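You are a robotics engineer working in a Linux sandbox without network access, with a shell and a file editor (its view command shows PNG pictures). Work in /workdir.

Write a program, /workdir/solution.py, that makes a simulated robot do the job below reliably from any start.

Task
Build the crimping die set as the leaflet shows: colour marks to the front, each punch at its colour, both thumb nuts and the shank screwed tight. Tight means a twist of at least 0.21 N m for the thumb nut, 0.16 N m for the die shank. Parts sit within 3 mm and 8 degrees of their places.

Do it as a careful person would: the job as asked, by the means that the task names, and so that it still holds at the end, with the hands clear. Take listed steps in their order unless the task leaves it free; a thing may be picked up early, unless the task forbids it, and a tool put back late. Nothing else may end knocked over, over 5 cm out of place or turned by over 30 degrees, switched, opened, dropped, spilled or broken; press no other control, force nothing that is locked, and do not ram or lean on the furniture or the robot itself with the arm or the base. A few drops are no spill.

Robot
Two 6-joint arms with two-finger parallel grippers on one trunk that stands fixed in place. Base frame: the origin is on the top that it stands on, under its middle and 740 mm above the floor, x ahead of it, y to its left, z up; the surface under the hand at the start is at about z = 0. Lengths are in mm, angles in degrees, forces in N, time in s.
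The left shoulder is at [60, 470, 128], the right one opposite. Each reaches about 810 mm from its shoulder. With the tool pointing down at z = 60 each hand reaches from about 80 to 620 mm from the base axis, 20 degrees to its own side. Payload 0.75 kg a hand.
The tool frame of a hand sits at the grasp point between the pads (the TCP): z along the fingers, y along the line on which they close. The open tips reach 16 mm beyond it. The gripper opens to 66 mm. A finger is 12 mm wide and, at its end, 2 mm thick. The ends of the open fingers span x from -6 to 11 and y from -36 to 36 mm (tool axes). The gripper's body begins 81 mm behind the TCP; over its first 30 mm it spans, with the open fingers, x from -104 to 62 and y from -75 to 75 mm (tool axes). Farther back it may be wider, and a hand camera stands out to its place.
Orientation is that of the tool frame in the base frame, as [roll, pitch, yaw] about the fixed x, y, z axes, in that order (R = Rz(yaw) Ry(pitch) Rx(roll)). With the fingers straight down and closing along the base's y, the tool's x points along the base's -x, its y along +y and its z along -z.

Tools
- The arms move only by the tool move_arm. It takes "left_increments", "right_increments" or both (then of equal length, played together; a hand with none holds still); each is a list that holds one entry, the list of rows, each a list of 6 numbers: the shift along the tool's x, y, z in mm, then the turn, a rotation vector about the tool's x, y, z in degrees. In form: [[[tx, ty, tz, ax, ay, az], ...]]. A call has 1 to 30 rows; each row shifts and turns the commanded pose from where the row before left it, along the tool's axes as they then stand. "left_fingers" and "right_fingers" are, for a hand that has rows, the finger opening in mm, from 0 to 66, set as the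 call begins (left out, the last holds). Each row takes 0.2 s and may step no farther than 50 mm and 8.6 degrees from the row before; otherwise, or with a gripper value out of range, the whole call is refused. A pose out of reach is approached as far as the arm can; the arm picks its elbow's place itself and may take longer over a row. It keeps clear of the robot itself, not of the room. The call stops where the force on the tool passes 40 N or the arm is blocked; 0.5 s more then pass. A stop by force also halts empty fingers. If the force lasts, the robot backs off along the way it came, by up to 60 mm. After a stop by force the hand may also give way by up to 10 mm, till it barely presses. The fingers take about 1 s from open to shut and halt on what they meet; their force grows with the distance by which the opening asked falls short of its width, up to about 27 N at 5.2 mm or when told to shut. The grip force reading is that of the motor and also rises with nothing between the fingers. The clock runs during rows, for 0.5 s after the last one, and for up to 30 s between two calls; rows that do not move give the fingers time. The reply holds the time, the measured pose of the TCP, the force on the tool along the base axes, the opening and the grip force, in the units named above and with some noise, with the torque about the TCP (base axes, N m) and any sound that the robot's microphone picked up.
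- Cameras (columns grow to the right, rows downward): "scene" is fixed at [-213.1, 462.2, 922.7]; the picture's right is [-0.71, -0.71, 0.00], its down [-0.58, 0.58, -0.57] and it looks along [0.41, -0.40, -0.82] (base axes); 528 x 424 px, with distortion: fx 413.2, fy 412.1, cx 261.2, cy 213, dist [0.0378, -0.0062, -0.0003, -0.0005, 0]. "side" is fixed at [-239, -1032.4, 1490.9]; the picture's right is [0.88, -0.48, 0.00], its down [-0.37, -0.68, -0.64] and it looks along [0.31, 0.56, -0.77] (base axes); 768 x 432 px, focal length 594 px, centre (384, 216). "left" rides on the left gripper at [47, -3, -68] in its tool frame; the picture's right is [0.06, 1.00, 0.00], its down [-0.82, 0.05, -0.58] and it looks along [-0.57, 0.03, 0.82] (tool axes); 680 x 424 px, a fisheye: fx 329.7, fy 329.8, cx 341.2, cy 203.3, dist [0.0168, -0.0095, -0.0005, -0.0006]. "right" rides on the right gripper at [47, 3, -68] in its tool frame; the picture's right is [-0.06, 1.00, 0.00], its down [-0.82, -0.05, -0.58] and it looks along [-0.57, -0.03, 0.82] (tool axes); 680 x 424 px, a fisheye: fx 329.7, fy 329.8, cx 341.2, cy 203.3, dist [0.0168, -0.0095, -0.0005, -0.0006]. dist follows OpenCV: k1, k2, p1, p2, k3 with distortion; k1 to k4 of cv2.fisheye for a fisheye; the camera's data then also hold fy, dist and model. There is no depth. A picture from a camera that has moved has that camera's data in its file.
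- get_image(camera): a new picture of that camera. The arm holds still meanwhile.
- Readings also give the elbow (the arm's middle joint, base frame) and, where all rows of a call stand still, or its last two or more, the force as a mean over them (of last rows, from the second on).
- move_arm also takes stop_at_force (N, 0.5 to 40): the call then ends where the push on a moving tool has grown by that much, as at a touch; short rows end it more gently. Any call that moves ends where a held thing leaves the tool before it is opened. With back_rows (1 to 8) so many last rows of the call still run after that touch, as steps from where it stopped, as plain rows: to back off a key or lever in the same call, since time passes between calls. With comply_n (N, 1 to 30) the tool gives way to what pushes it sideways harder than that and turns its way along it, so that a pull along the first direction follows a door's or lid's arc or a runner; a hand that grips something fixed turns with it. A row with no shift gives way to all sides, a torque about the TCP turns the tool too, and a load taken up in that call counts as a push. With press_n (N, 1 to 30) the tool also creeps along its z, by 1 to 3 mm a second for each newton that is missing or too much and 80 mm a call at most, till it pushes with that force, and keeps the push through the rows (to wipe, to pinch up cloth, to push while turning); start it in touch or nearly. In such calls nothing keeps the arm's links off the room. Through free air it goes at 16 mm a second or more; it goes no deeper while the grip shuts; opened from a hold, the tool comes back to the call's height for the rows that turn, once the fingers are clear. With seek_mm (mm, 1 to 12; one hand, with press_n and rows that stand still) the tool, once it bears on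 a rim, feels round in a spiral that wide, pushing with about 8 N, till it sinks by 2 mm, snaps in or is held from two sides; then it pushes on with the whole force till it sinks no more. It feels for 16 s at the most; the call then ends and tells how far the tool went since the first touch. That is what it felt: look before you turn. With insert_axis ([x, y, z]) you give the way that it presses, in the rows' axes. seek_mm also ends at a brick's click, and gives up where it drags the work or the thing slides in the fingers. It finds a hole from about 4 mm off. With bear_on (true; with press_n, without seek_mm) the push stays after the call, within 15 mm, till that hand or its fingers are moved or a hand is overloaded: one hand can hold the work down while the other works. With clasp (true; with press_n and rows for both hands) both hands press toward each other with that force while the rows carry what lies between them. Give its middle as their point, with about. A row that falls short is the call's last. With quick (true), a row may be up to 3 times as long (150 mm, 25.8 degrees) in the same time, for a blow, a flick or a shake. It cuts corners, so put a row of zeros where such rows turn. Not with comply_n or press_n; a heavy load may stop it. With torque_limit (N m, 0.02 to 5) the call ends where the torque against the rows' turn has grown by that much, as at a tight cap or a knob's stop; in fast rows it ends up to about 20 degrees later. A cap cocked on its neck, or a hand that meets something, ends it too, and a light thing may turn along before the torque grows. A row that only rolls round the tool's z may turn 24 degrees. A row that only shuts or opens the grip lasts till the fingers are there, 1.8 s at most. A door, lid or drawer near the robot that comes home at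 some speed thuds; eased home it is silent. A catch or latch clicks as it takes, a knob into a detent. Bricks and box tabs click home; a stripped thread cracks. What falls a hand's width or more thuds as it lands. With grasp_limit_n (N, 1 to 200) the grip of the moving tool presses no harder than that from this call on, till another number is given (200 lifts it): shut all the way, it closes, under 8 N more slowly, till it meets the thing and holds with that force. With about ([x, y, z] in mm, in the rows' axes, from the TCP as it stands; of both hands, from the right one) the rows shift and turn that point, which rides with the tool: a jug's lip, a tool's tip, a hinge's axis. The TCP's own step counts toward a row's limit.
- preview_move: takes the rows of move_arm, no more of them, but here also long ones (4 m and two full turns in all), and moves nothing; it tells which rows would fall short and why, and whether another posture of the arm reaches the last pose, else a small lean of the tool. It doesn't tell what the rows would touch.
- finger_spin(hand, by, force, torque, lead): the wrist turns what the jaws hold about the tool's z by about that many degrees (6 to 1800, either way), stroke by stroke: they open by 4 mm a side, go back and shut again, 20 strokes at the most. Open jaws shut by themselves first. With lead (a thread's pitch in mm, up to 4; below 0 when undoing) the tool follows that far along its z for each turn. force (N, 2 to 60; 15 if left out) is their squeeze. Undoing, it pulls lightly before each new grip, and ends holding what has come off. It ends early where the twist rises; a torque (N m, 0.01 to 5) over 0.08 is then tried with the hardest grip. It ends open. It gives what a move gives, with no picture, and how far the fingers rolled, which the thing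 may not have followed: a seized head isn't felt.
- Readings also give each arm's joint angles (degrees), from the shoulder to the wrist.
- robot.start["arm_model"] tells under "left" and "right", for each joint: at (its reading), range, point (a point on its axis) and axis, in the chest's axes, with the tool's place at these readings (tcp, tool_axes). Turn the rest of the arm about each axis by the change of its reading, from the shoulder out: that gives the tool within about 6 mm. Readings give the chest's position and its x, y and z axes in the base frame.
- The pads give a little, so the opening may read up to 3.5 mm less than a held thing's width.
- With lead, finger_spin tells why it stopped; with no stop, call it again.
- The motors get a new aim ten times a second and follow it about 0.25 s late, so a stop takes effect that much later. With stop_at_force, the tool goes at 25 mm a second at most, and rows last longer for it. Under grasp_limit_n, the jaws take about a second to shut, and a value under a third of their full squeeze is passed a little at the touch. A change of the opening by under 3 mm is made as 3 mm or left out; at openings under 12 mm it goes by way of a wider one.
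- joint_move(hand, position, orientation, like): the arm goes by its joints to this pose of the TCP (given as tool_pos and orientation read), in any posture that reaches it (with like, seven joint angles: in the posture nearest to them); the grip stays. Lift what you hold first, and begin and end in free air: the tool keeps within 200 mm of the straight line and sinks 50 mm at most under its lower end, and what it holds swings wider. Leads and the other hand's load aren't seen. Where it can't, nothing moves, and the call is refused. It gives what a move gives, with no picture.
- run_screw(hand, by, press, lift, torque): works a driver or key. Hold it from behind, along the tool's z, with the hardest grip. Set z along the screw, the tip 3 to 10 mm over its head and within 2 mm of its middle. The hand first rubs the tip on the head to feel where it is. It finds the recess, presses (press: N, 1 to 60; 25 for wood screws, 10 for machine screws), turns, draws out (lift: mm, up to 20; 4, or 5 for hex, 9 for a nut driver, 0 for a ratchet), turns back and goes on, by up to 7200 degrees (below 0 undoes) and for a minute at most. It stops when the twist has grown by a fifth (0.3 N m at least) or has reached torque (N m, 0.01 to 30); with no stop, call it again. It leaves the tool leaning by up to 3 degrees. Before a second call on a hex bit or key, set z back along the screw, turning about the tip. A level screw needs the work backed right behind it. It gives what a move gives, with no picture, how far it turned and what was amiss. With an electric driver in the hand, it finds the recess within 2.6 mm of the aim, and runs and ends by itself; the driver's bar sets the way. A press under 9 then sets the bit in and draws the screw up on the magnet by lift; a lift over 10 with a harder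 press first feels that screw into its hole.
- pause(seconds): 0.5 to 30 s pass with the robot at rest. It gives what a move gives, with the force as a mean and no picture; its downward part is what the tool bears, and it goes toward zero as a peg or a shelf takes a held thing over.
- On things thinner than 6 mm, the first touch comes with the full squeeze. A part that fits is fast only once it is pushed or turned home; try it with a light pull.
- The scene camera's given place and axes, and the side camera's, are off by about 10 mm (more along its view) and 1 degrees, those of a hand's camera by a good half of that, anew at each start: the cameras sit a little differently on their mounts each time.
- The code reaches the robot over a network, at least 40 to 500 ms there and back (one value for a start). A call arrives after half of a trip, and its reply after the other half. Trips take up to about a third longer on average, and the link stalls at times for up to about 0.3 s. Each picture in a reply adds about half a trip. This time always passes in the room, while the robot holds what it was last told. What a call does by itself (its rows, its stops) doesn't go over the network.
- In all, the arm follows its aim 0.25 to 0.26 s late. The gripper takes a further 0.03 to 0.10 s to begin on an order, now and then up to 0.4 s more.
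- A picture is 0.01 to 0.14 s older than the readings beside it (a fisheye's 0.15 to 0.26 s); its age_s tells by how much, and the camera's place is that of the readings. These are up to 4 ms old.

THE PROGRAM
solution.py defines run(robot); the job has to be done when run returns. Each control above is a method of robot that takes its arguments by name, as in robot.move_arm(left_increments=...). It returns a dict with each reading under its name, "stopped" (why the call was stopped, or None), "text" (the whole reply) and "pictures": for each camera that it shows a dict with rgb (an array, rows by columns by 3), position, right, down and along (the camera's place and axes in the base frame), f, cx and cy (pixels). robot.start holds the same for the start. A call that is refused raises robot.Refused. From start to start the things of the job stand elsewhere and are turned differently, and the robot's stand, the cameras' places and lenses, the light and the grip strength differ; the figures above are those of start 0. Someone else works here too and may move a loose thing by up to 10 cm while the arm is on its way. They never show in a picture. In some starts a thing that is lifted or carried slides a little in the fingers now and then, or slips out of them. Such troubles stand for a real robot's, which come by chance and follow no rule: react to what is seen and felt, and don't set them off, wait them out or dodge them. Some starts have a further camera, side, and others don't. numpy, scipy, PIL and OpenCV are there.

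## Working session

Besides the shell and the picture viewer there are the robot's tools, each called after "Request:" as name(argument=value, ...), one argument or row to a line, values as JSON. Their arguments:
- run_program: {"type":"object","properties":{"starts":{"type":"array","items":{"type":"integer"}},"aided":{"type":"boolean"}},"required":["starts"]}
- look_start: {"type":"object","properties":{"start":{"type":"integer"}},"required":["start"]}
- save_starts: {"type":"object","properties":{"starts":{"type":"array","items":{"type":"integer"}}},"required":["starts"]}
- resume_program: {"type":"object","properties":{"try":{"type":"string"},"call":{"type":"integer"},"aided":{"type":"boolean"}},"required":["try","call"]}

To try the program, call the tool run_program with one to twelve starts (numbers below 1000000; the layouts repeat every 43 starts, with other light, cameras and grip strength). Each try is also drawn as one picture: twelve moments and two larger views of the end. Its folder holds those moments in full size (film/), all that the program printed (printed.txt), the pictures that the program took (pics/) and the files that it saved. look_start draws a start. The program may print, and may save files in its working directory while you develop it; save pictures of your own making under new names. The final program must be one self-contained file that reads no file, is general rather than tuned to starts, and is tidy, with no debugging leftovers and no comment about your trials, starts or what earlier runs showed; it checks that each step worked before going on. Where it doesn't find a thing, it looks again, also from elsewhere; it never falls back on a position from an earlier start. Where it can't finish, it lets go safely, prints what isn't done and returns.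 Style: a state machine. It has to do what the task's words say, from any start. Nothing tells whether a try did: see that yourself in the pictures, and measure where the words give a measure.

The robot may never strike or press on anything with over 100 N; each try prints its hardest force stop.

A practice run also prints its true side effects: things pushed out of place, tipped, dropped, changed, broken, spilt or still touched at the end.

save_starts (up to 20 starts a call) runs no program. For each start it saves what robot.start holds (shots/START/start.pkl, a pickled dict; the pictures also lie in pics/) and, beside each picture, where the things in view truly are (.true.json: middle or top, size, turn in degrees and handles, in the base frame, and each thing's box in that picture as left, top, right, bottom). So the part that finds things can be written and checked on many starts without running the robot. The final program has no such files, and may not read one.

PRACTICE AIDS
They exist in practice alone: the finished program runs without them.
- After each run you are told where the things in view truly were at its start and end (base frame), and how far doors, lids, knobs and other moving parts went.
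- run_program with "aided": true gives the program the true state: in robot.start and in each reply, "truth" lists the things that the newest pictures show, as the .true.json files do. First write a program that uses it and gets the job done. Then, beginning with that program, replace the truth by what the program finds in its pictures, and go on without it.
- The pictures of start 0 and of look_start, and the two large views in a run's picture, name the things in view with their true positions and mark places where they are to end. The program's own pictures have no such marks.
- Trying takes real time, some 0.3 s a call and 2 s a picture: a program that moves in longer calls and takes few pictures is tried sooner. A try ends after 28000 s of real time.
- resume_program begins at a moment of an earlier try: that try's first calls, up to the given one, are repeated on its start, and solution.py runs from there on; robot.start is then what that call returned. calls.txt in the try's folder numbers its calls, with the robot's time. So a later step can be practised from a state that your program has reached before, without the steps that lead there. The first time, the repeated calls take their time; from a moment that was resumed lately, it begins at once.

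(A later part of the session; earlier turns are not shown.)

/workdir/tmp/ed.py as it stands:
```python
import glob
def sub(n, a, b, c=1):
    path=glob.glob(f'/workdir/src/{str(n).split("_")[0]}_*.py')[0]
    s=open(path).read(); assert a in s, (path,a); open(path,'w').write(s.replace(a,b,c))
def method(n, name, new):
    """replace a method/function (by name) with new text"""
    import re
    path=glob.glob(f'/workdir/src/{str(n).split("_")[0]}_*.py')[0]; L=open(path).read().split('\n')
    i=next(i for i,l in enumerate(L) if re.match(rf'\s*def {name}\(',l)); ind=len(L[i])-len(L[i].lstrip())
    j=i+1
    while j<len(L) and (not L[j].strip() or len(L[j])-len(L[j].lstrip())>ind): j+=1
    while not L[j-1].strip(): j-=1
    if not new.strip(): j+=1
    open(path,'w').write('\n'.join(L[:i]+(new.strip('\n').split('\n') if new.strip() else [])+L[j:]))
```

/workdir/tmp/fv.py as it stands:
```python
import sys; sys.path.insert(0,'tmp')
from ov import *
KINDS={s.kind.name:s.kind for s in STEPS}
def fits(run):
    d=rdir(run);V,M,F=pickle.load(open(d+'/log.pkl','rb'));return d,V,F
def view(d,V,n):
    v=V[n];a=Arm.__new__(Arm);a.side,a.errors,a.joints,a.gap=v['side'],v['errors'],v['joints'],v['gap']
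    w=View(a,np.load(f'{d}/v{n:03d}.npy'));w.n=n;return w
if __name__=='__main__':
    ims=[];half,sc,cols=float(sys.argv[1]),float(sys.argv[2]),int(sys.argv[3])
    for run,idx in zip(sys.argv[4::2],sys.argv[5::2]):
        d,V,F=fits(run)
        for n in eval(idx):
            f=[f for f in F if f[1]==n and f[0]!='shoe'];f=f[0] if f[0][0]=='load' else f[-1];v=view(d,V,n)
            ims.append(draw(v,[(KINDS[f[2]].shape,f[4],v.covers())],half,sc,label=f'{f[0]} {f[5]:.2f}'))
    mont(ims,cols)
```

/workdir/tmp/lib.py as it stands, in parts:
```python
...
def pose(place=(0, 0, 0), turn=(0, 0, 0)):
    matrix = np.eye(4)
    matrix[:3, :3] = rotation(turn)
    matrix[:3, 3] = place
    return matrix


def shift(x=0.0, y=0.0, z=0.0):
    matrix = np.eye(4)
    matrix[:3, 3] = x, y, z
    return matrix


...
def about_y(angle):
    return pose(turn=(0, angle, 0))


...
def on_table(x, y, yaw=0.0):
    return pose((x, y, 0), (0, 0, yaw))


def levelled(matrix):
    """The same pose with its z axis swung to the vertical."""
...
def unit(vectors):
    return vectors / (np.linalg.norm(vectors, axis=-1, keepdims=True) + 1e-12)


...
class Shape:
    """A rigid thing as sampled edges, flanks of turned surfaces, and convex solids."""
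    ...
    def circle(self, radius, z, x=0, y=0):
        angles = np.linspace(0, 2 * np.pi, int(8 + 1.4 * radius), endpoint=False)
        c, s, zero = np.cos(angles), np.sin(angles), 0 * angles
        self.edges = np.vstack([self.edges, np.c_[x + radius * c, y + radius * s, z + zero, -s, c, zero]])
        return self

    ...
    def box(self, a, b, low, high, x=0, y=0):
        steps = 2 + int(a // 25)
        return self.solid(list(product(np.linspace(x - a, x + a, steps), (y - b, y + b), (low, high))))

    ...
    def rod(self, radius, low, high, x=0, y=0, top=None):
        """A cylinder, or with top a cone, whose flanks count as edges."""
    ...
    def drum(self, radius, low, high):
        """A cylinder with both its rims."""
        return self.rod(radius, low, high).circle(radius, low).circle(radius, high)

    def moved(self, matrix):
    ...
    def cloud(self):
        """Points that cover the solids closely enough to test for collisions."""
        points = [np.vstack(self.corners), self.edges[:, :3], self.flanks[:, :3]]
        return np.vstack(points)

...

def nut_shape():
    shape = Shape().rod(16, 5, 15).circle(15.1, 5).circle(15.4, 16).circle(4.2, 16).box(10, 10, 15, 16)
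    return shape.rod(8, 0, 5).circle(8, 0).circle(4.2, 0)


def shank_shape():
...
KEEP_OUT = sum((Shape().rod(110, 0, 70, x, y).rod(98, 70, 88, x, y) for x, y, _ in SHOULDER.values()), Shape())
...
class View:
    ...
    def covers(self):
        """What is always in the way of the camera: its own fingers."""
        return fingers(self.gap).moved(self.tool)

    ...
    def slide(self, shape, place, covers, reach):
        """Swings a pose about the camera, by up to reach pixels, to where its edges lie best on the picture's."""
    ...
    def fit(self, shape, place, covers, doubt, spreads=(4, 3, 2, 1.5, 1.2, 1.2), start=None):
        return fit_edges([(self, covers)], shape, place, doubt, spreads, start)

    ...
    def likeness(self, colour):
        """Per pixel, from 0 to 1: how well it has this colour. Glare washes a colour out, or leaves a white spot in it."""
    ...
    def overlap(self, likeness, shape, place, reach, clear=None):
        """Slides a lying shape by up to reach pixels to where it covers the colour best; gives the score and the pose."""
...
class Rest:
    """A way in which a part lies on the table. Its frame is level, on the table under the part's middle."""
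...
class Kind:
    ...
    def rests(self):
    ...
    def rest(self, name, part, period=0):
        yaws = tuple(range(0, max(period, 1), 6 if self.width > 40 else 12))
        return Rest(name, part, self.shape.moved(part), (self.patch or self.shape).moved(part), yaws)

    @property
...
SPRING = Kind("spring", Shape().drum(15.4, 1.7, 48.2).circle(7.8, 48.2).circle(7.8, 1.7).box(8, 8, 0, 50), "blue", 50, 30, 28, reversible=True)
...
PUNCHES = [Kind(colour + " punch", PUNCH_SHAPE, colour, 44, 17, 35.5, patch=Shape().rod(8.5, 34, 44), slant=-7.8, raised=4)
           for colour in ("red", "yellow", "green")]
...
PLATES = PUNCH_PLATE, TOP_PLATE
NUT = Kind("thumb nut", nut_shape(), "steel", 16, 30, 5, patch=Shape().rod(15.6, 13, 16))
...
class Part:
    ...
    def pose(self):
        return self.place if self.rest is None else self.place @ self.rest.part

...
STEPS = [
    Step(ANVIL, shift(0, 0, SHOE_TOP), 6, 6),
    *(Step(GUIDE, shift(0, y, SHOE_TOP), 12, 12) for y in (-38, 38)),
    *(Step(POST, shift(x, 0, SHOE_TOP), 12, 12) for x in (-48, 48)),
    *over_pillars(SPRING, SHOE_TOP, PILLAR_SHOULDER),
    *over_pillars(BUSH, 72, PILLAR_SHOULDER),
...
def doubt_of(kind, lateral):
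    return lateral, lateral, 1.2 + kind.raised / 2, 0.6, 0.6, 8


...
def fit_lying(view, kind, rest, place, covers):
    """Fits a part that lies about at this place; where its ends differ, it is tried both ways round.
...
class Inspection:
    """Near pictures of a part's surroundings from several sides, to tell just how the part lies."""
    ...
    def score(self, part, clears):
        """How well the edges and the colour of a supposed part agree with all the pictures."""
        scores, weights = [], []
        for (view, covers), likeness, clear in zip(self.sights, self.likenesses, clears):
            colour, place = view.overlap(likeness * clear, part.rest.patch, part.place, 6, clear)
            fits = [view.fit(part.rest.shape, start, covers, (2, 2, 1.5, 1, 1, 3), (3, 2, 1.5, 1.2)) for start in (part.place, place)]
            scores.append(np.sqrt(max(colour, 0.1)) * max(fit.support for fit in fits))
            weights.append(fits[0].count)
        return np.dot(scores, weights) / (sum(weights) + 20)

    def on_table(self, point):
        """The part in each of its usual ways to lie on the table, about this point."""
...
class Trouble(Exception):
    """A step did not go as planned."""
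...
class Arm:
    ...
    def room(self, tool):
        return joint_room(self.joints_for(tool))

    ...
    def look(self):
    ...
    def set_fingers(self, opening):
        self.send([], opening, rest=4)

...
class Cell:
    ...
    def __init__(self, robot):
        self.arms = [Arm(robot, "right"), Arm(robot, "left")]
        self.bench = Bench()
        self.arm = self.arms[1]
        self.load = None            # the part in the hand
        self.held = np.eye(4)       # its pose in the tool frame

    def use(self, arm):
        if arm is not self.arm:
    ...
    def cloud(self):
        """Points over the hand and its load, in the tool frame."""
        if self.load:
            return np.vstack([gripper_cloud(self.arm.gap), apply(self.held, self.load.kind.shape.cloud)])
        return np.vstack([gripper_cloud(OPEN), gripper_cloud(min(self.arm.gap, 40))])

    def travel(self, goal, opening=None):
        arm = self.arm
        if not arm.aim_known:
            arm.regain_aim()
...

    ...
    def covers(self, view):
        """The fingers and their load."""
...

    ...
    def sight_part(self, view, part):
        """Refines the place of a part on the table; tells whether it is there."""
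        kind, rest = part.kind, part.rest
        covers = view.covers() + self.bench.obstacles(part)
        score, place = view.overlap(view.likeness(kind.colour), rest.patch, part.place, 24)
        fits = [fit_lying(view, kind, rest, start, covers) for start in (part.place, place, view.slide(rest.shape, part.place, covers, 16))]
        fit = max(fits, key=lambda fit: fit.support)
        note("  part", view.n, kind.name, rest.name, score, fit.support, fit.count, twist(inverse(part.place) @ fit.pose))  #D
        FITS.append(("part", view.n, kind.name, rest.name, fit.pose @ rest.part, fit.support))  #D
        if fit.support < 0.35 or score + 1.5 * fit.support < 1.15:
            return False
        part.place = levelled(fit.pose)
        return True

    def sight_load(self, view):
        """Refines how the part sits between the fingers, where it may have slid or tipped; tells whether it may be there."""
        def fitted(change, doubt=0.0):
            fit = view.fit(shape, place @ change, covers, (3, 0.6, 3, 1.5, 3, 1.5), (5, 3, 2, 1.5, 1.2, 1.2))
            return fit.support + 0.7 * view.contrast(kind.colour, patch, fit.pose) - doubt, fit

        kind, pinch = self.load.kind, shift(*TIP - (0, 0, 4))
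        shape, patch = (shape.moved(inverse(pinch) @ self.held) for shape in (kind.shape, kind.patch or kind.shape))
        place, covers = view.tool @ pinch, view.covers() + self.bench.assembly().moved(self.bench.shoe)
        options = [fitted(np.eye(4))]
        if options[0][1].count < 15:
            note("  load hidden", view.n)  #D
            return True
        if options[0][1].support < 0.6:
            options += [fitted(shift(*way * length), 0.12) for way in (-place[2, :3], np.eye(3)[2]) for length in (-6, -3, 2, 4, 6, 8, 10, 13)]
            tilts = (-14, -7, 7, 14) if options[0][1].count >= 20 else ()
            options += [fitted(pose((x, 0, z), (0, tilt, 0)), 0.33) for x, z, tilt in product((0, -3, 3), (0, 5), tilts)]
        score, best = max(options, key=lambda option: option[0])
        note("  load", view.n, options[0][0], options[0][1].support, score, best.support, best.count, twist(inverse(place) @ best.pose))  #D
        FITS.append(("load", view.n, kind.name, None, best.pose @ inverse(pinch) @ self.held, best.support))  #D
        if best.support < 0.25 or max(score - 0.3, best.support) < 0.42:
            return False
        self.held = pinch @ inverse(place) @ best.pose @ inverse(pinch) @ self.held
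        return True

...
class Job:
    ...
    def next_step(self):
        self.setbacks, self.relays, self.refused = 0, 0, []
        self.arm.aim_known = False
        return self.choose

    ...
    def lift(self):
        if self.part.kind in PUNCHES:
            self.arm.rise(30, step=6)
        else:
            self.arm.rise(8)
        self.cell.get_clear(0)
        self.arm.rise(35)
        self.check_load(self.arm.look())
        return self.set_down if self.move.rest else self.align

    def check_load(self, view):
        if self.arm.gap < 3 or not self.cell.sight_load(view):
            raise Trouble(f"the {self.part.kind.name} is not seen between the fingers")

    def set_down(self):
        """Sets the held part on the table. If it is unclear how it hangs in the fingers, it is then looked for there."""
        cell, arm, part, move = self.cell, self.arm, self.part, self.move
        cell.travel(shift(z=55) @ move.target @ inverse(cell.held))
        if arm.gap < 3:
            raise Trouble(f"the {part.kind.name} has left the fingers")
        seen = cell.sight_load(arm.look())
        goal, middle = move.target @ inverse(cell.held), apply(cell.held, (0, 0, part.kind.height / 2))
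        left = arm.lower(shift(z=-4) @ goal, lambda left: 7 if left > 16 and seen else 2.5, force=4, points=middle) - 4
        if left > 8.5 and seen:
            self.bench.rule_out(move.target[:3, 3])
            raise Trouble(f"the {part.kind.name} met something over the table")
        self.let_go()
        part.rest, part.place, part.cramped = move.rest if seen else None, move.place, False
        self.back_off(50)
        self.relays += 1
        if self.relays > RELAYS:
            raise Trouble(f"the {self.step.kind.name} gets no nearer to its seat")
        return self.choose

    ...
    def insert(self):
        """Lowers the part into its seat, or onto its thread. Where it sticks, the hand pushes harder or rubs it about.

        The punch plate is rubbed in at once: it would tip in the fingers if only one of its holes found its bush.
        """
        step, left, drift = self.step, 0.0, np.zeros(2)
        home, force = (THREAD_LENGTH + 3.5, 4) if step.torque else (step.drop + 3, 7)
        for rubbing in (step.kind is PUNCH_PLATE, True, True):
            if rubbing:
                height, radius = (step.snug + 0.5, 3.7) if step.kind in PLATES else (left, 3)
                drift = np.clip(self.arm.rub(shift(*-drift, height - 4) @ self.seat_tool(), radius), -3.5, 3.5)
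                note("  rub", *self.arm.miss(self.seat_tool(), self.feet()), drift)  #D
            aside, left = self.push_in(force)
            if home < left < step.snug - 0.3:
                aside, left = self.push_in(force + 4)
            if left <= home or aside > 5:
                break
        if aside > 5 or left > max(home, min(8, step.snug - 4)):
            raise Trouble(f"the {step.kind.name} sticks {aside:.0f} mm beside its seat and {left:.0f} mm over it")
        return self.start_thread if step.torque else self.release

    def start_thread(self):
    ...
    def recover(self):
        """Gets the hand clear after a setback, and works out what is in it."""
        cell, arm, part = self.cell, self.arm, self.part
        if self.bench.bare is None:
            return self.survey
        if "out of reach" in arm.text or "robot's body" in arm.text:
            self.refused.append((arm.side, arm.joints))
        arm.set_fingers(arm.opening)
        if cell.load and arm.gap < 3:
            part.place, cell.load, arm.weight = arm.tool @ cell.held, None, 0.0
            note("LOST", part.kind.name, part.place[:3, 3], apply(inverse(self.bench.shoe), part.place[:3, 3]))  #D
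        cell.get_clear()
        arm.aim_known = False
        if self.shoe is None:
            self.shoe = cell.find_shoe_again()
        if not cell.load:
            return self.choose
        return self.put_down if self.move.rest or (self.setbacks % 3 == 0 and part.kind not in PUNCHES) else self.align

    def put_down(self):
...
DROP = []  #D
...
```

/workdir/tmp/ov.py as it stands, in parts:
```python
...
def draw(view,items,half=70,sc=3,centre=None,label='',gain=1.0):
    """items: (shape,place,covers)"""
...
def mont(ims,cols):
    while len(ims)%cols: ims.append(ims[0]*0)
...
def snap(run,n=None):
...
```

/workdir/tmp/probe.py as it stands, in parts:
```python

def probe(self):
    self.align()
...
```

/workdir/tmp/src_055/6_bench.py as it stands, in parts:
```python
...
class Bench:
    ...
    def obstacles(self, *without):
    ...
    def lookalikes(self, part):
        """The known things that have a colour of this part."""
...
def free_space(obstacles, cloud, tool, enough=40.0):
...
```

View /workdir/tmp/a.png

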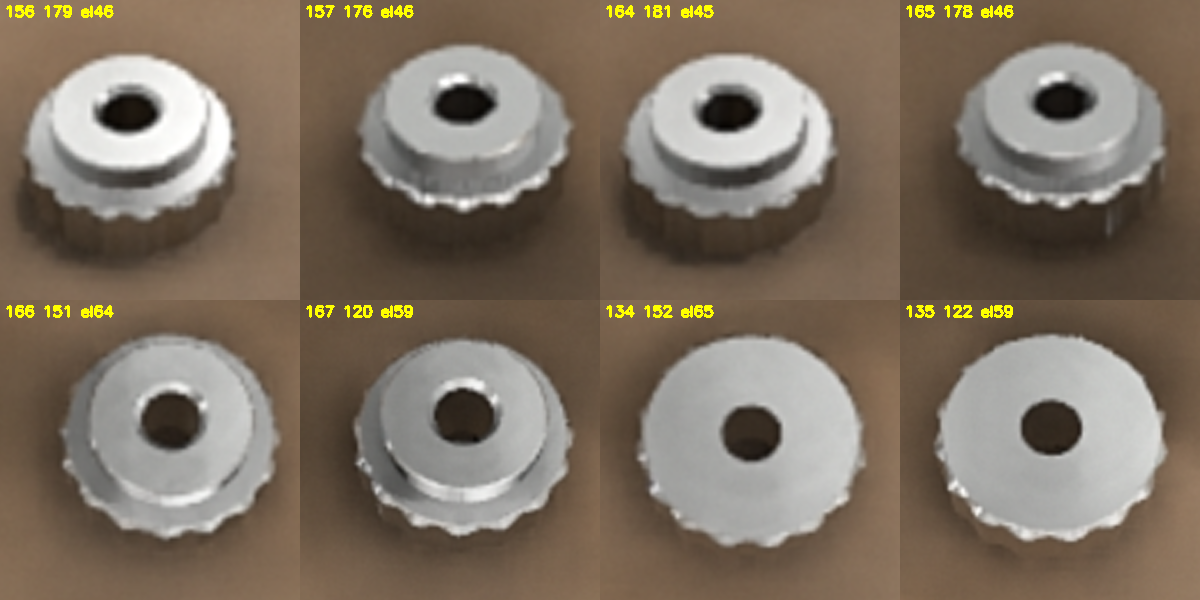

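```bash
cd /workdir; cat > tmp/t66.py <<'E'
import sys,time; sys.path.insert(0,'tmp')
from fv import *
np.set_printoptions(precision=2,suppress=True)
d,V,F=fits('055_start48')
vs=[view(d,V,n) for n in (156,157,164,165,166,167)]
def mk(r,h,rd,zd,bore):
    s=Shape().rod(16,5.5,15).circle(rd,zd).circle(15.4,16).circle(4.2,16).box(10,10,15,16)
    s.drum(r,0,h).circle(bore,0);return s.moved(shift(z=16)@about_y(180))
res=[]
for a in product((11.2,11.6,12.0),(3,3.5,4),(15.1,15.6),(5,5.8),(4.2,4.6,5.2)):
    s=mk(*a);f=[v.fit(s,v.slide(s,on_table(305.3,-263,0),v.covers(),12),v.covers(),doubt_of(NUT,6),(3,2,1.5,1.2,1.2)) for v in vs]
    res.append((np.mean([x.support for x in f]),a,np.array([x.support for x in f]),np.mean([x.pose[2,3] for x in f])))
for r in sorted(res,key=lambda r:-r[0])[:6]:print(r)
E
python tmp/t66.py; sed -n 1,229p src/7_plan.py
```

```text
(np.float64(0.6334931107384997), (11.6, 4, 15.6, 5.8, 4.2), array([0.64, 0.57, 0.64, 0.63, 0.71, 0.61]), np.float64(1.4147907625889162))
(np.float64(0.6187255155193939), (11.6, 4, 15.6, 5.8, 4.6), array([0.65, 0.57, 0.67, 0.59, 0.66, 0.56]), np.float64(1.5881218920355564))
(np.float64(0.6179093567251462), (11.6, 4, 15.6, 5, 4.2), array([0.61, 0.58, 0.58, 0.59, 0.73, 0.61]), np.float64(0.7579347053347822))
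(np.float64(0.6141608547382403), (11.6, 3.5, 15.6, 5.8, 4.2), array([0.61, 0.55, 0.58, 0.57, 0.73, 0.65]), np.float64(1.5274032716774641))
(np.float64(0.6064755154639175), (11.6, 4, 15.6, 5, 4.6), array([0.64, 0.55, 0.62, 0.57, 0.71, 0.56]), np.float64(1.1697285861934443))
(np.float64(0.5957054093567252), (11.6, 3.5, 15.6, 5, 4.2), array([0.55, 0.56, 0.58, 0.55, 0.72, 0.61]), np.float64(0.8600936117437362))
# ---------------------------------------------------------------- choosing arm, grasp and way

HOVER = 55.0            # over a grasp, where the part is looked at
ENTRY_HOVER = 14.0      # over the height at which a part starts to engage
RELAY_COST = 10.0
IN_SIGHT = TIP + np.array([(10, y, -6) for y in (-7, 0, 7)])     # points that the camera should see at work
FITTING_LEANS, CARRYING_LEANS, TURNING_LEANS = (0, 10, -10, 18, 25), (0, 12, -12, 24, -24, 34, 42), (-38, -34, 52, 56)
NEXT_REST = {"lying": "upright", "on end": "upright", "on its side": "on end"}


@dataclass
class Move:
    """One pick and place. grasp is the tool's pose in the part's frame; target the part's pose at the end."""
    arm: Arm
    grasp: np.ndarray
    target: np.ndarray
    cost: float
    rest: Rest = None       # how it will lie on the table; None if it goes to its seat
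    place: np.ndarray = None


def cheapest(moves):
    return min((move for move in moves if move), key=lambda move: move.cost, default=None)


def any_move(_, relays=3):
    """Stands in for moves that are not planned yet."""
    return Move(None, None, None, relays * RELAY_COST)


def spans(part, grasp):
    """The part's width between the pads, and the opening with which the fingers come down around it."""
    width = 2 * part.kind.shape.moved(inverse(grasp)).half_width(PAD)
    return width, min(OPEN, width + (10 if part.cramped else 18))


def strain(q):
    """How awkward a posture is for careful work."""
    stretched, straight, flat_wrist = (45 - q[2]) / 12, (30 - q[2]) / 3, (35 - q[4]) / 15
    near_limit, past_mast = (14 - joint_room(q)) / 7, (abs(q[0]) - 84) / 2 * (q[2] < 105)
    return np.square(np.maximum([stretched, straight, flat_wrist, near_limit, past_mast, abs(q[5]) / 140], 0)).sum()


class Planner:
    """Plans the next move of one part among the things on the bench."""

    def __init__(self, arms, bench, part, step, refused, ignored=()):
        self.arms, self.bench, self.part, self.kind, self.step, self.refused = arms, bench, part, part.kind, step, refused
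        self.obstacles = bench.obstacles(part, *ignored)
        self.seat = bench.shoe @ step.seat

    def best_tool(self, arm, tools, cloud, hover, least):
        """Cost and index of the best of these tool poses, each reached straight down from hover above it."""
        ranked = []
        for index, tool in enumerate(tools):
            postures = [arm.joints_for(shift(z=z) @ tool) for z in (0, hover)]
            refused = any(abs(postures - q).max(1).min() < 9 for side, q in self.refused if side == arm.side)
            if min(map(joint_room, postures)) > 1 and not refused:
                ranked.append((max(map(strain, postures)), index))
        best = np.inf, None
        for cost, index in sorted(ranked):
            if cost >= best[0]:
                break
            points = apply(tools[index], cloud)
            if points[:, 2].min() < 1 or points[cloud[:, 2] < -30, 2].min() < 9:
                continue
            space = min(self.obstacles.clearance(points[cloud[:, 2] < limit] + (0, 0, z), 18) for z, limit in ((0, -3), (12, 20), (30, 20), (hover, 20)))
            base, mast = min(KEEP_OUT.clearance(points + (0, 0, z), 26) for z in (0, 25)), MAST.clearance(points, 40)
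            if space > least and self.obstacles.clearance(points, 5) > 0.8 and base > (-3 if self.part.cramped else 9):
                cramped = (max(0, 14 - space) / 4) ** 2 + ((26 - base) / 4) ** 2 + 40 * (base < 9) + ((40 - mast) / 10) ** 2
                hidden = self.obstacles.hides(apply(tools[index], arm.mount[:3, 3]), apply(tools[index], IN_SIGHT)).mean()
                best = min(best, (cost + cramped + 9 * hidden, index))
        return best

    def picks(self, arm, part, leans, turning, ends=(0,)):
        """Grasps by which the arm can take the part, at its middle or toward its ends, with their costs."""
        kind, placed = self.kind, shift(z=-part.place[2, 3] * (part.place[2, 3] < 4)) @ part.pose
        spinning = not kind.period and abs(placed[2, 2]) > 0.99
        across = placed[:3, 1] if kind.period or spinning else unit(np.cross(placed[:3, 2], (0, 0, 1)))
        across = across if abs(across[2]) < 0.7 else placed[:3, 2]
        middle = apply(placed, (0, 0, kind.height / 2))
        reach = np.vstack(part.shape.corners) - middle
        for lean, closing, end in product(leans, (across, -across)[:2 - spinning], (0,) if spinning else ends):
            back, tool = unit(np.cross((0, 0, 1), closing)), np.eye(4)
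            tool[:3, :3] = np.column_stack([back, closing, np.cross(back, closing)]) @ rotation((0, -lean, 0))
            ahead = back * (end or np.sign(lean) * (turning and not spinning and abs(lean) > 30))
            along = ahead * np.clip((reach @ ahead).max() - (4 if kind in PUNCHES else 8), 0, 27)
            if part.rest.name == "upright":
                tool[:3, 3] = apply(placed, (0, 0, kind.pinch)) + along - tool[:3, :3] @ (TIP * (not self.step.torque, 1, 1) - (0, 0, abs(lean) / 14))
                tool[2, 3] += max(0, placed[2, 3] + max(1.5, kind.pinch - 1.5) - apply(tool, shut_gripper_cloud())[:, 2].min())
            else:
                tool[:3, 3] = middle + along + (0, 0, max(0, reach[:, 2].max() - 14)) - tool[:3, :3] @ (TIP - (0, 0, 4))
            grasp = inverse(placed) @ tool
            turns = [about_z(angle) for angle in range(0, 360 if spinning else 1, 15)]
            cost, index = self.best_tool(arm, [placed @ turn @ grasp for turn in turns], gripper_cloud(spans(self.part, grasp)[1]), HOVER, 4)
            if index is not None:
                yield cost + 6 * abs(end), turns[index] @ grasp, lean

    def seating(self, arm, grasp):
        """Cost and pose of the best way to hold the part in its seat with this grasp."""
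        targets = [self.seat @ about_z(angle) for angle in range(0, 360, self.kind.period or 15)]
        cloud = gripper_cloud(min(OPEN, spans(self.part, grasp)[0] + 8))
        cost, index = self.best_tool(arm, [shift(z=self.step.drop) @ target @ grasp for target in targets], cloud, self.step.entry + ENTRY_HOVER, 2.5)
        return cost, None if index is None else targets[index]

    def direct(self, part):
        """The best move that takes the part straight to its seat. Only a punch may be turned upright on the way."""
        punch, turning = self.kind in PUNCHES, part.rest.name != "upright"
        if turning and not (punch and part.rest.name == "lying"):
            return None
        leans = TURNING_LEANS if turning else (0,) if self.step.torque else FITTING_LEANS + (33, 42) * punch
        best = None
        for lean, arm in product(leans, self.arms):
            leaning = 0 if turning else (lean / 10) ** 2
            if best is None or leaning < best.cost:
                for cost, grasp, _ in self.picks(arm, part, [lean], turning):
                    seating, target = self.seating(arm, grasp)
                    if target is not None:
                        best = cheapest([best, Move(arm, grasp, target, 0.5 * cost + seating + leaning)])
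        return best

    def rejoin(self):
        """The best move that brings an empty hand around the part on its thread."""
        grasp = shift(z=self.kind.pinch + TIP[2]) @ about_x(180)
        options = [(arm, *self.seating(arm, grasp)) for arm in self.arms]
        return cheapest(Move(arm, grasp, target, cost) for arm, cost, target in options if target is not None)

    def spots(self, rest, arms):
        """Free places on the table for the part, those handiest for the arms first."""
        def far(spot):
            return sum((max(0, abs(norm(spot - SHOULDER[arm.side][:2]) - 360) - 50) / 50) ** 2 for arm in arms) + norm(spot - self.seat[:2, 3]) / 400

        (x0, y0, _), (x1, y1, _) = rest.shape.bounds[:, 0].min(0) - 6, rest.shape.bounds[:, 1].max(0) + 6
        footprint = np.array(list(product(np.arange(x0, x1 + 8, 8), np.arange(y0, y1 + 8, 8), [8])))
        for spot in sorted(np.array(list(product(range(40, 520, 22), range(-440, 441, 22))), float), key=far):
            places = [on_table(*spot, yaw) for yaw in range(0, 360, 30)]
            if self.obstacles.clearance(np.array([[*spot, 8]])) > 30:
                places = [place for place in places if self.bench.is_bare(apply(place, footprint)).all()
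                          and self.obstacles.clearance(apply(place, footprint)) > 16]
                if places:
                    yield places

    def ways(self, rest, grasp):
        """The part's poses, in the frame of this rest, that the grasp can set down from above with the fingers level."""
        kind = self.kind
        spin = about_z(0 if kind.period else np.degrees(np.arctan2(grasp[0, 1], grasp[1, 1])))
        ends = [np.eye(4), about_y(180) @ shift(z=-kind.height)][:1 + kind.reversible]
        ways = [rest.part @ end @ about_z(turn) @ spin for end, turn in product(ends, (0,) if kind.period == 360 else (0, 180))]
        return [way for way in ways if (way @ grasp)[2, 2] < -0.5 and abs((way @ grasp)[2, 1]) < 0.1]

    def picks_toward(self, part, rest):
        """Arms and grasps by which the part can be taken up to be set down in this way."""
        turning = rest is not part.rest
        leans = TURNING_LEANS if turning else CARRYING_LEANS if rest.name == "upright" else (0, 12, -12)
        if part.rest.name == "askew" or (part.cramped and not turning):
            leans = CARRYING_LEANS + TURNING_LEANS
        return [(arm, cost + (not turning) * (lean / 18) ** 2, grasp) for arm in self.arms
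                for cost, grasp, lean in self.picks(arm, part, leans, turning, (0, 1, -1) if part.cramped else (0,)) if self.ways(rest, grasp)]

    def via_table(self, part, rest, then):
        """The best move that sets the part down to lie in this way; then gives the move that would follow."""
        picks = self.picks_toward(part, rest)
        return self.placing(picks, rest, rest is not part.rest, then) if picks else None

    def placing(self, picks, rest, turning, then):
        kind = self.kind
        fitter = min(self.arms, key=lambda arm: norm(self.seat[:2, 3] - SHOULDER[arm.side][:2]))
        carrier = min(picks, key=lambda pick: pick[1])[0]
        alike = not kind.period and rest.name != "lying"
        moves = []
        for places, _ in zip(self.spots(rest, [carrier] if turning else [carrier, fitter]), range(40)):
            for group in [places] if alike else [[place] for place in places]:
                move = cheapest(self.setting(*pick, rest, group) for pick in picks)
                following = move and then(Part(kind, rest, move.place))
                if following:
                    move.cost += RELAY_COST + following.cost
                    moves.append(move)
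            if len(moves) >= 5:
                break
        return cheapest(moves)

    def setting(self, arm, cost, grasp, rest, places):
        """The best move that sets the part down at one of the places with this grasp."""
        options = [(place, place @ way) for place, way in product(places, self.ways(rest, grasp))]
        cloud = gripper_cloud(spans(self.part, grasp)[1])
        placing, index = self.best_tool(arm, [target @ grasp for _, target in options], cloud, HOVER, 6)
        return None if index is None else Move(arm, grasp, options[index][1], 0.5 * (cost + placing), rest, options[index][0])

    def next_rest(self, part):
        name = NEXT_REST.get(part.rest.name, "on end" if self.kind.period else "lying")
        return next((rest for rest in self.kind.rests if rest.name == name), None)

    def onward(self, later):
        """What follows once the part lies like this; None if it could not be taken from there."""
        if later.rest.name == "upright" or self.kind in PUNCHES:
            ready = self.direct(later)
        else:
            ready = self.next_rest(later) and self.picks_toward(later, self.next_rest(later)) and any_move(later)
        return ready or (self.picks_toward(later, later.rest) and any_move(later, 4))

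    def turn_over(self, part):
        """A move that brings a part a quarter turn nearer to standing."""
        rest = self.next_rest(part)
        return rest and self.via_table(part, rest, self.onward)

    def put_down(self, arm, grasp):
        """A move that sets the held part down in any way that its grasp allows, even if the finger tips touch first."""
        moves = (self.placing([(arm, 0, grasp @ shift(z=-slack))], rest, rest.name != "upright", any_move)
                 for slack, rest in product((0, 5), self.kind.table_rests))
        return next((move for move in moves if move), None)

    def put_aside(self, blocked):
        """A move that takes the part away from one that it blocks."""
        rest = self.part.rest if self.part.rest in self.kind.table_rests else self.kind.table_rests[0]
        return self.via_table(self.part, rest, lambda later: apart(later.place, blocked.place) > 130 and any_move(later))

    def plan(self):
        part, direct = self.part, self.direct(self.part)
        if part.rest.name == "askew":
            return next(filter(None, (self.via_table(part, rest, self.onward) for rest in self.kind.table_rests)), None)
        if self.kind in PUNCHES:
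            return direct or self.via_table(part, self.kind.table_rests[0], self.direct)
        if part.rest.name != "upright":
            return self.turn_over(part) or self.via_table(part, part.rest, self.turn_over)
        if direct and direct.cost < RELAY_COST + 2:
            return direct
        return cheapest([direct, self.via_table(part, part.rest, self.direct)])
```

```bash
cd /workdir; cat runs/*/notes.txt | grep "^plan " | grep -v " upright \[.*\] \(left\|right\) [0-9.]* \(None\|upright\)" | sed 's/ \[.*//' | sed 's/\(red\|yellow\|green\) punch/punch/' | sort | uniq -c; ls runs | wc -l; ls runs/*/notes.txt | wc -l; cat runs/*/notes.txt | grep "^  left" | wc -l; for f in runs/05[45]*/notes.txt; do grep -B1 "^== start_thread" $f | grep left | awk '{printf "%s ", $3}'; done; echo; cat src/99_dev.py; cat build.py; df -h /workdir | tail -1
```

```text
      1 plan guide bush upside down
      1 plan punch upright
     26 plan shank lying
      9 plan spring lying
      1 plan strip guide on end
      3 plan strip guide on its side
120
72
635
7.92 7.82 6.97 8.02 7.55 6.60 7.46 7.55 6.42 7.87 7.97 7.36 7.38 7.67 6.69 8.29 8.76 7.10 8.40 7.98 6.50 7.82 6.18 6.64 7.85 -3.85 7.12 7.19 5.88 
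def _fixed(robot):  #D
    kinds = list(dict.fromkeys([s.kind for s in STEPS] + [RACK]))  #D
    return [robot, Arm, Bench, Cell, Job, Part, Move, Shape] + kinds + STEPS + [r for k in kinds for r in k.rests] + [Rest]  #D
def snapshot(job, state):  #D
    ids = {id(o): i for i, o in enumerate(_fixed(job.arm.robot))}  #D
    class P(pickle.Pickler):  #D
        def persistent_id(self, o): return ids.get(id(o))  #D
    P(open(f"s{CALLS[0]}.pkl", "wb")).dump((job, state.__name__, CALLS[0]))  #D
def restore(robot, path):  #D
    fixed = _fixed(robot)  #D
    class U(pickle.Unpickler):  #D
        def persistent_load(self, i): return fixed[i]  #D
    job, name, CALLS[0] = U(open(path, "rb")).load()  #D
    return job, name  #D
_run = run  #D
def run(robot):  #D
    if robot.start["t"] < 1: return _run(robot)  #D
    job, name = restore(robot, RESUME)  #D
    for k, v in vars(Job(robot)).items(): vars(job).setdefault(k, v)  #D
    for k, v in vars(Cell(robot)).items(): vars(job.cell).setdefault(k, v)  #D
    for a in job.cell.arms: [vars(a).setdefault(k, v) for k, v in vars(Arm(robot, a.side)).items()]  #D
    job.run(getattr(job, STATE or name))  #D
import glob,sys,re
opt=dict(a.split('=') for a in sys.argv[1:] if '=' in a)
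src=''.join(open(f).read() for f in sorted(glob.glob('src/[0-9]*.py'),key=lambda f:f.replace('99','z')))
res=glob.glob('/workdir/runs/'+opt['r'].replace('/','*/s')+'.pkl')[0] if 'r' in opt else None
src+=f"DROP = [{opt.get('drop','')}]  #D\n"
src+=f"RESUME, STATE, STOP_AT, STOP_AFTER = {res!r}, {opt.get('state')!r}, {opt.get('at',99)}, {opt.get('after',99)}  #D\n"
if 'final' in sys.argv: src=''.join(l for l in src.splitlines(True) if not l.rstrip().endswith('#D'))
compile(src,'s','exec')
if 'lib' not in sys.argv: open('solution.py','w').write(src)
if 'final' not in sys.argv: open('tmp/lib.py','w').write(src)
if opt.get('state')=='probe': open('solution.py','a').write(open('tmp/probe.py').read()+'Job.probe=probe\n')
/dev/vda        252G  8.5G   73G  11% /
```

```bash
cd /workdir/tmp; cat > e.py <<'E'
from ed import *
method(2,'nut_shape','''
def nut_shape():
    shape = Shape().rod(16, 5, 15).circle(15.4, 5).circle(15.4, 16).circle(4.2, 16).box(10, 10, 15, 16)
    return shape.drum(11.6, 0, 3.8).circle(4.2, 0)
''')
sub(4,'''        return Rest(name, part, self.shape.moved(part), (self.patch or self.shape).moved(part), yaws)
''','''        mirroring = self.patch and name == "upside down"        # only the face that looks up shows the metal's own colour
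        return Rest(name, part, self.shape.moved(part), self.patch if mirroring else (self.patch or self.shape).moved(part), yaws)
''')
sub(8,'''        self.held = np.eye(4)       # its pose in the tool frame
''','''        self.held = np.eye(4)       # its pose in the tool frame
        self.strictness = 1.0       # share of the usual match that a picture of the part has to reach
''')
sub(8,'''        if fit.support < 0.35 or score + 1.5 * fit.support < 1.15:
''','''        wavy = kind is SPRING and rest.name != "upright"
        if fit.support < (0.2 if wavy else 0.35) * self.strictness or score + 1.5 * fit.support < 1.15 * self.strictness:
''')
sub(8,'''        if best.support < 0.25 or max(score - 0.3, best.support) < 0.42:
''','''        if best.support < 0.25 * self.strictness or max(score - 0.3, best.support) < 0.42 * self.strictness:
''')
sub(9,'''        self.setbacks, self.relays, self.refused = 0, 0, []
''','''        self.setbacks, self.relays, self.refused, self.cell.strictness = 0, 0, [], 1.0
''')
sub(9,'''            return self.survey
        if "out of reach"''','''            return self.survey
        cell.strictness = np.interp(self.setbacks, (1, 4), (1, 0.65))
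        if "out of reach"''')
sub(9,'''        return self.put_down if self.move.rest or (self.setbacks % 3 == 0 and part.kind not in PUNCHES) else self.align
''','''        overturned = (arm.tool @ cell.held)[2, 2] < 0 and part.kind not in PUNCHES
        return self.put_down if self.move.rest or overturned or (self.setbacks % 3 == 0 and part.kind not in PUNCHES) else self.align
''')
sub(9,'''        return self.start_thread if step.torque else self.release
''','''        if step.kind is NUT and left < 1.5:
            self.cell.held = self.cell.held @ shift(z=NUT.height - left) @ about_y(180)
            raise Trouble("the thumb nut slides down the stud: it must be upside down")
        return self.start_thread if step.torque else self.release
''')
sub(9,'''        """Sets the held part on the table. If it is unclear how it hangs in the fingers, it is then looked for there."""
''','''        """Sets the held part on the table. If it is unclear how it hangs, or much has gone wrong with it, it is then looked at anew."""
''')
sub(9,'''move.rest if seen else None, move.place, False''','''move.rest if seen and self.setbacks < 3 else None, move.place, False''')
sub(9,'''        self.check_load(self.arm.look())
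        return self.set_down if''','''        self.check_load(self.arm.look())
        if 100 + STEPS.index(self.step) in DROP and not getattr(self.part, "dropped", 0) and not self.move.rest:  #D
            arm = self.arm; self.part.dropped = 1; r = np.random.default_rng(int(arm.t * 10)); self.troubles = getattr(self, "troubles", 0) - 1  #D
            tools = [shift(z=r.uniform(30, 70)) @ arm.tool @ pose(turn=r.uniform(28, 50) * np.r_[unit(r.normal(size=2)), 0]) for _ in range(20)]  #D
            self.cell.travel(next(t for t in tools if arm.room(t) > 5 and free_space(self.bench.obstacles() + KEEP_OUT, self.cell.cloud(), t) > 15)); arm.set_fingers(arm.gap + 12); arm.set_fingers(0); raise Trouble("DROP " + self.step.kind.name)  #D
        return self.set_down if''')
E
python e.py; cd ..; python build.py lib; cat > tmp/t67.py <<'E'
import sys,time; sys.path.insert(0,'tmp')
from fv import *
np.set_printoptions(precision=1,suppress=True)
d,V,F=fits('055_start48');job=snap('055_start48',917);part=job.part
for idx in ((156,157),(164,165)):
    vs=[view(d,V,n) for n in idx]
    I=Inspection(part.kind,vs,job.bench.obstacles(part),job.bench.lookalikes(part))
    o=sorted(I.on_table(np.array([305,-262,12])),key=lambda o:-o.score)
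    print([(x.rest.name,round(float(x.score),2),x.place[:2,3]) for x in o[:6]])
# both hypotheses in near views
for run in ('055_start48','055_start6','055_start44','055_start46','055_start47','054_start8','054_start15','054_start29','054_start30','054_start43'):
    d,V,F=fits(run);out=[]
    for f in F:
        if f[0]=='part' and f[2]=='thumb nut':
            v=view(d,V,f[1]);p=levelled(f[4]);r=[]
            for rest in (NUT.rests[0],NUT.rests[2]):
                sc,pl=v.overlap(v.likeness('steel'),rest.patch,p,24)
                g=max((fit_lying(v,NUT,rest,s,v.covers()) for s in (p,pl,v.slide(rest.shape,p,v.covers(),16))),key=lambda g:g.support);r.append(g.support)
            out.append(f'{f[5]:.2f}>{r[0]:.2f}/{r[1]:.2f}')
    print(run,*out)
E
python tmp/t67.py; sed -n 1,75p src/6_bench.py
```

```text
[('upside down', 0.36, array([ 304.9, -265.4])), ('upside down', 0.31, array([ 308. , -259.8])), ('upright', 0.3, array([ 305.8, -265.8])), ('upright', 0.28, array([ 308.3, -259.7])), ('lying', 0.18, array([ 307.4, -250.6])), ('lying', 0.17, array([ 308.7, -264.4]))]
[('upright', 0.38, array([ 307.9, -258.6])), ('upright', 0.37, array([ 305.8, -264.2])), ('upside down', 0.25, array([ 305.3, -264.9])), ('upside down', 0.23, array([ 307.9, -259.9])), ('lying', 0.18, array([ 308.2, -263.6])), ('lying', 0.17, array([ 308.5, -263.9]))]
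055_start48 0.69>0.69/0.25 0.77>0.74/0.26 0.77>0.76/0.29 0.85>0.84/0.27 0.58>0.57/0.66 0.42>0.46/0.61
055_start6 0.81>0.74/0.22 0.75>0.72/0.23 0.77>0.73/0.26 0.75>0.72/0.24
055_start44 0.69>0.72/0.25 0.73>0.68/0.19 0.77>0.78/0.23 0.71>0.66/0.22
055_start46 0.77>0.78/0.21 0.69>0.68/0.22 0.83>0.84/0.24 0.75>0.72/0.22
055_start47 0.73>0.71/0.26 0.79>0.76/0.28 0.77>0.76/0.24 0.73>0.62/0.21
054_start8 0.83>0.83/0.23 0.77>0.77/0.26 0.85>0.83/0.20 0.85>0.85/0.22
054_start15 0.81>0.81/0.27 0.62>0.67/0.26 0.83>0.82/0.23 0.81>0.76/0.26 0.81>0.81/0.26 0.73>0.73/0.23 0.85>0.82/0.24 0.81>0.76/0.24
054_start29 0.75>0.73/0.20 0.71>0.65/0.20 0.88>0.85/0.22 0.77>0.77/0.22
054_start30 0.67>0.66/0.24 0.73>0.70/0.23 0.58>0.60/0.22 0.69>0.66/0.21
054_start43 0.71>0.67/0.24 0.85>0.82/0.22 0.81>0.78/0.26 0.81>0.78/0.23 0.88>0.85/0.27 0.71>0.71/0.20
# ---------------------------------------------------------------- the bench and the ways across it

SIGHT = np.array([341.0, 120.0])     # the pixel at which things are looked at: clear of the fingers
TRAVEL_MARGIN = 24.0


class Bench:
    """What is known to stand on the table."""

    def __init__(self):
        self.shoe = None
        self.leaflet = leaflet_shape(760).moved(shift(470))
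        self.parts = [Part(step.kind) for step in STEPS] + [Part(RACK)]
        self.bare = None

    @property
    def loose(self):
        return [part for part in self.parts if part.rest is not None]

    @property
    def missing(self):
        return [part for part in self.parts if part.rest is None and not part.step and part.kind is not RACK]

    def assembly(self, *without):
        """The shoe with all that is on it, in its own frame."""
        return sum((part.shape for part in self.parts if part.step and part not in without), SHOE)

    def fixtures(self, *without):
        if self.shoe is None:
            return MAST + ARM_BASES + self.leaflet + Shape().box(300, 400, 0, 130, x=300)
        return MAST + ARM_BASES + self.leaflet + self.assembly(*without).moved(self.shoe)

    def obstacles(self, *without):
        return sum((part.shape for part in self.loose if part not in without), self.fixtures(*without))

    def lookalikes(self, part):
        """The known things that have a colour of this part."""
        colours = set(part.kind.colour.split())
        others = [other for other in self.parts if other is not part and colours & set(other.kind.colour.split())]
        seated = sum((other.shape for other in others if other.step), PILLARS if "steel" in colours else Shape())
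        return sum((other.shape for other in others if other.rest), seated.moved(self.shoe) + MAST + ARM_BASES + self.leaflet)

    def by_shoe(self, point, margin):
        """Whether the point is over the shoe, or within the margin around it."""
        return (abs(apply(inverse(self.shoe), point)[:2]) < SHOE_BLOCK.bounds[0, 1, :2] + margin).all()

    def is_bare(self, points):
        cells = np.round((np.asarray(points)[:, :2] - MAP_CORNER) / MAP_CELL).astype(int)
        return self.bare[tuple(np.clip(cells, 0, np.subtract(self.bare.shape, 1)).T)] > 0.5

    def rule_out(self, point):
        """Notes that the table is not free about this point."""
        self.bare[norm(MAP_POINTS[..., :2] - point[:2], 2) < 35] = 0

    def is_on_table(self, part):
        x, y = part.place[:2, 3]
        ring = [(x + 45 * np.cos(a), y + 45 * np.sin(a)) for a in np.arange(16) * np.pi / 8]
        return -45 < x < 740 and abs(y) < 640 and self.is_bare(ring).mean() > 0.4

    def update(self, views, any_way=()):
        """Takes in where the pictures show the loose parts; a part that has gone from its place counts as lost."""
        wanted = [part for part in self.parts if not part.step]
        fixtures = self.fixtures()
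        found = [part for part in find_parts(views, list(dict.fromkeys(part.kind for part in wanted)), fixtures, any_way)
                 if part.score > 0.4 and self.is_on_table(part)]
        clears = [view.clear_of(fixtures) for view in views]
        unconfirmed = []
        for part in wanted:
            same = [new for new in found if new.kind is part.kind and part.rest and apart(new.place, part.place) < 20]
            if new := min(same, key=lambda new: apart(new.place, part.place), default=None):
                found.remove(new)
                part.rest, part.place = new.rest, new.place
                continue
            if part.rest and part.kind is not RACK:
                likenesses = [view.likeness(part.kind.colour) for view in views]
```

```bash
cd /workdir/tmp; cat > e.py <<'E'
from ed import *
sub('4b','''            fits = [view.fit(part.rest.shape, start, covers, (2, 2, 1.5, 1, 1, 3), (3, 2, 1.5, 1.2)) for start in (part.place, place)]
''','''            starts = part.place, place, view.slide(part.rest.shape, part.place, covers, 12)
            fits = [view.fit(part.rest.shape, start, covers, (2, 2, 1.5, 1, 1, 3), (3, 2, 1.5, 1.2)) for start in starts]
''')
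E
python e.py; cd ..; python build.py lib; cat > tmp/t68.py <<'E'
import sys,time,collections; sys.path.insert(0,'tmp')
from fv import *
np.set_printoptions(precision=1,suppress=True)
d,V,F=fits('055_start48');job=snap('055_start48',917);part=job.part
for idx in ((156,157),(164,165)):
    vs=[view(d,V,n) for n in idx]
    I=Inspection(part.kind,vs,job.bench.obstacles(part),job.bench.lookalikes(part))
    o=sorted(I.on_table(np.array([305,-262,12])),key=lambda o:-o.score)
    print([(x.rest.name,round(float(x.score),2),x.place[:2,3]) for x in o[:6]])
R=collections.defaultdict(list)
for dd in sorted(glob.glob('/workdir/runs/*/log.pkl')):
    run=dd.split('/')[-2]
    try: d,V,F=fits(run)
    except Exception as e: continue
    for f in F:
        if f[0]=='part' and f[3]=='upright' and f[5]>0.3:
            K=KINDS[f[2]];o=[r for r in K.rests if r.name=='upside down']
            if not o or K in PLATES: continue
            try: v=view(d,V,f[1])
            except Exception: continue
            p=levelled(f[4]);r=[]
            for rest in (K.rests[0],o[0]):
                sc,pl=v.overlap(v.likeness(K.colour),rest.patch,p,24)
                g=max((fit_lying(v,K,rest,s,v.covers()) for s in (p,pl,v.slide(rest.shape,p,v.covers(),16))),key=lambda g:g.support);r.append(g.support)
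            R[K.name].append((r[0]-r[1],r[0],r[1],run,f[1]))
for k,v in R.items(): print(k,len(v),[(round(a[1],2),round(a[2],2),a[3],a[4]) for a in sorted(v)[:4]])
E
timeout 570 python tmp/t68.py | sed 's/np.float64//g'
```

```text
[('upside down', 0.5, array([ 304.9, -265.4])), ('upside down', 0.48, array([ 308. , -259.8])), ('upright', 0.31, array([ 308.3, -259.7])), ('upright', 0.3, array([ 305.8, -265.8])), ('lying', 0.21, array([ 308.4, -263.4])), ('lying', 0.19, array([ 308.7, -264.4]))]
[('upside down', 0.49, array([ 305.3, -264.9])), ('upside down', 0.47, array([ 307.9, -259.9])), ('upright', 0.38, array([ 307.9, -258.6])), ('upright', 0.37, array([ 305.8, -264.2])), ('lying', 0.21, array([ 308.2, -263.6])), ('lying', 0.21, array([ 307.7, -251.5]))]
anvil 82 [((0.83), (0.9), '042_start10', 32), ((0.76), (0.81), '040_start4', 33), ((0.75), (0.81), '040_start4', 51), ((0.84), (0.88), '040_start4', 32)]
strip guide 132 [((0.89), (0.92), '055_start44', 51), ((0.65), (0.68), '055_start44', 55), ((0.77), (0.79), '055_start44', 54), ((0.98), (1.0), '042_start14', 50)]
guide bush 124 [((0.47), (0.29), '055_start44', 100), ((0.54), (0.34), '055_start44', 93), ((0.59), (0.35), '040_start6', 101), ((0.6), (0.36), '055_start6', 96)]
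thumb nut 100 [((0.46), (0.61), '055_start48', 167), ((0.57), (0.66), '055_start48', 166), ((0.62), (0.26), '040_start7', 173), ((0.6), (0.22), '054_start30', 166)]
shank 44 [((0.66), (0.45), '042_start13', 183), ((0.65), (0.43), '040_start7', 200), ((0.68), (0.41), '042_start12', 199), ((0.62), (0.34), '042_start12', 198)]
```

```bash
cd /workdir; sed -n 188,223p src/2_shapes.py; cat > tmp/t69.py <<'E'
import sys; sys.path.insert(0,'tmp')
from fv import *
ims=[]
for run,n in (('042_start10',32),('040_start4',33),('055_start44',51),('055_start44',55)):
    d,V,F=fits(run);f=[f for f in F if f[1]==n and f[0]=='part'][-1];K=KINDS[f[2]];v=view(d,V,n);p=levelled(f[4])
    for rest in (K.rests[0],K.rests[-1]):
        sc,pl=v.overlap(v.likeness(K.colour),rest.patch,p,24)
        g=max((fit_lying(v,K,rest,s,v.covers()) for s in (p,pl,v.slide(rest.shape,p,v.covers(),16))),key=lambda g:g.support)
        ims.append(draw(v,[(rest.shape,g.pose,v.covers())],100,1.5,label=f'{rest.name} {g.support:.2f} z{g.pose[2,3]:.1f} n{g.count}'))
mont(ims,4)
E
python tmp/t69.py
```

```text
# ---------------------------------------------------------------- the die set

SHOE_TOP, PIN_TOP, PUNCH_PITCH = 22.0, 34.0, 24.0
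PILLAR_X, PILLAR_SHOULDER, PILLAR_TOP = 76.0, 106.0, 125.5
THREAD_PITCH, THREAD_LENGTH = 1.25, 7.6
FRONT_MARK = (76.0, -38.0, SHOE_TOP)


def shoe_shape():
    shape = Shape().block(109.8, 51.8, 1.7, SHOE_TOP, spacing=6).rectangle(38.5, 13.45, 28).rectangle(35.5, 10.55, 28)
    for side in (1, -1):
        x = side * PILLAR_X
        shape.box(38.5, 1.5, SHOE_TOP, 28, y=12 * side).box(1.5, 13.5, SHOE_TOP, 28, x=37 * side)
        shape.rod(7.8, SHOE_TOP, 103.3, x).circle(7.8, 103.3, x).rod(7.8, 103.3, 108.7, x, top=3.9)
        shape.rod(3.9, 108.7, PILLAR_TOP - 0.6, x).circle(3.3, PILLAR_TOP + 0.3, x)
        for pin in ((48 * side, 0), (16 * side, 38), (16 * side, -38)):
            shape.rod(2.85, SHOE_TOP, PIN_TOP - 1.5, *pin).circle(1.85, PIN_TOP, *pin)
    return shape


def anvil_shape():
    shape = Shape().block(35, 10, 0, 21)
    for x in (-24, 0, 24):
        shape.rectangle(7, 10, 24, x).box(7, 10, 21, 24, x)
    return shape


def guide_shape():
    shape = Shape().block(26, 7, 0, 15, spacing=3)
    for side in (1, -1):
        shape.circle(3.25, 15, 16 * side).circle(3.25, 0, 16 * side).box(2, 7, 15, 19, 8.5 * side)
    return shape
```

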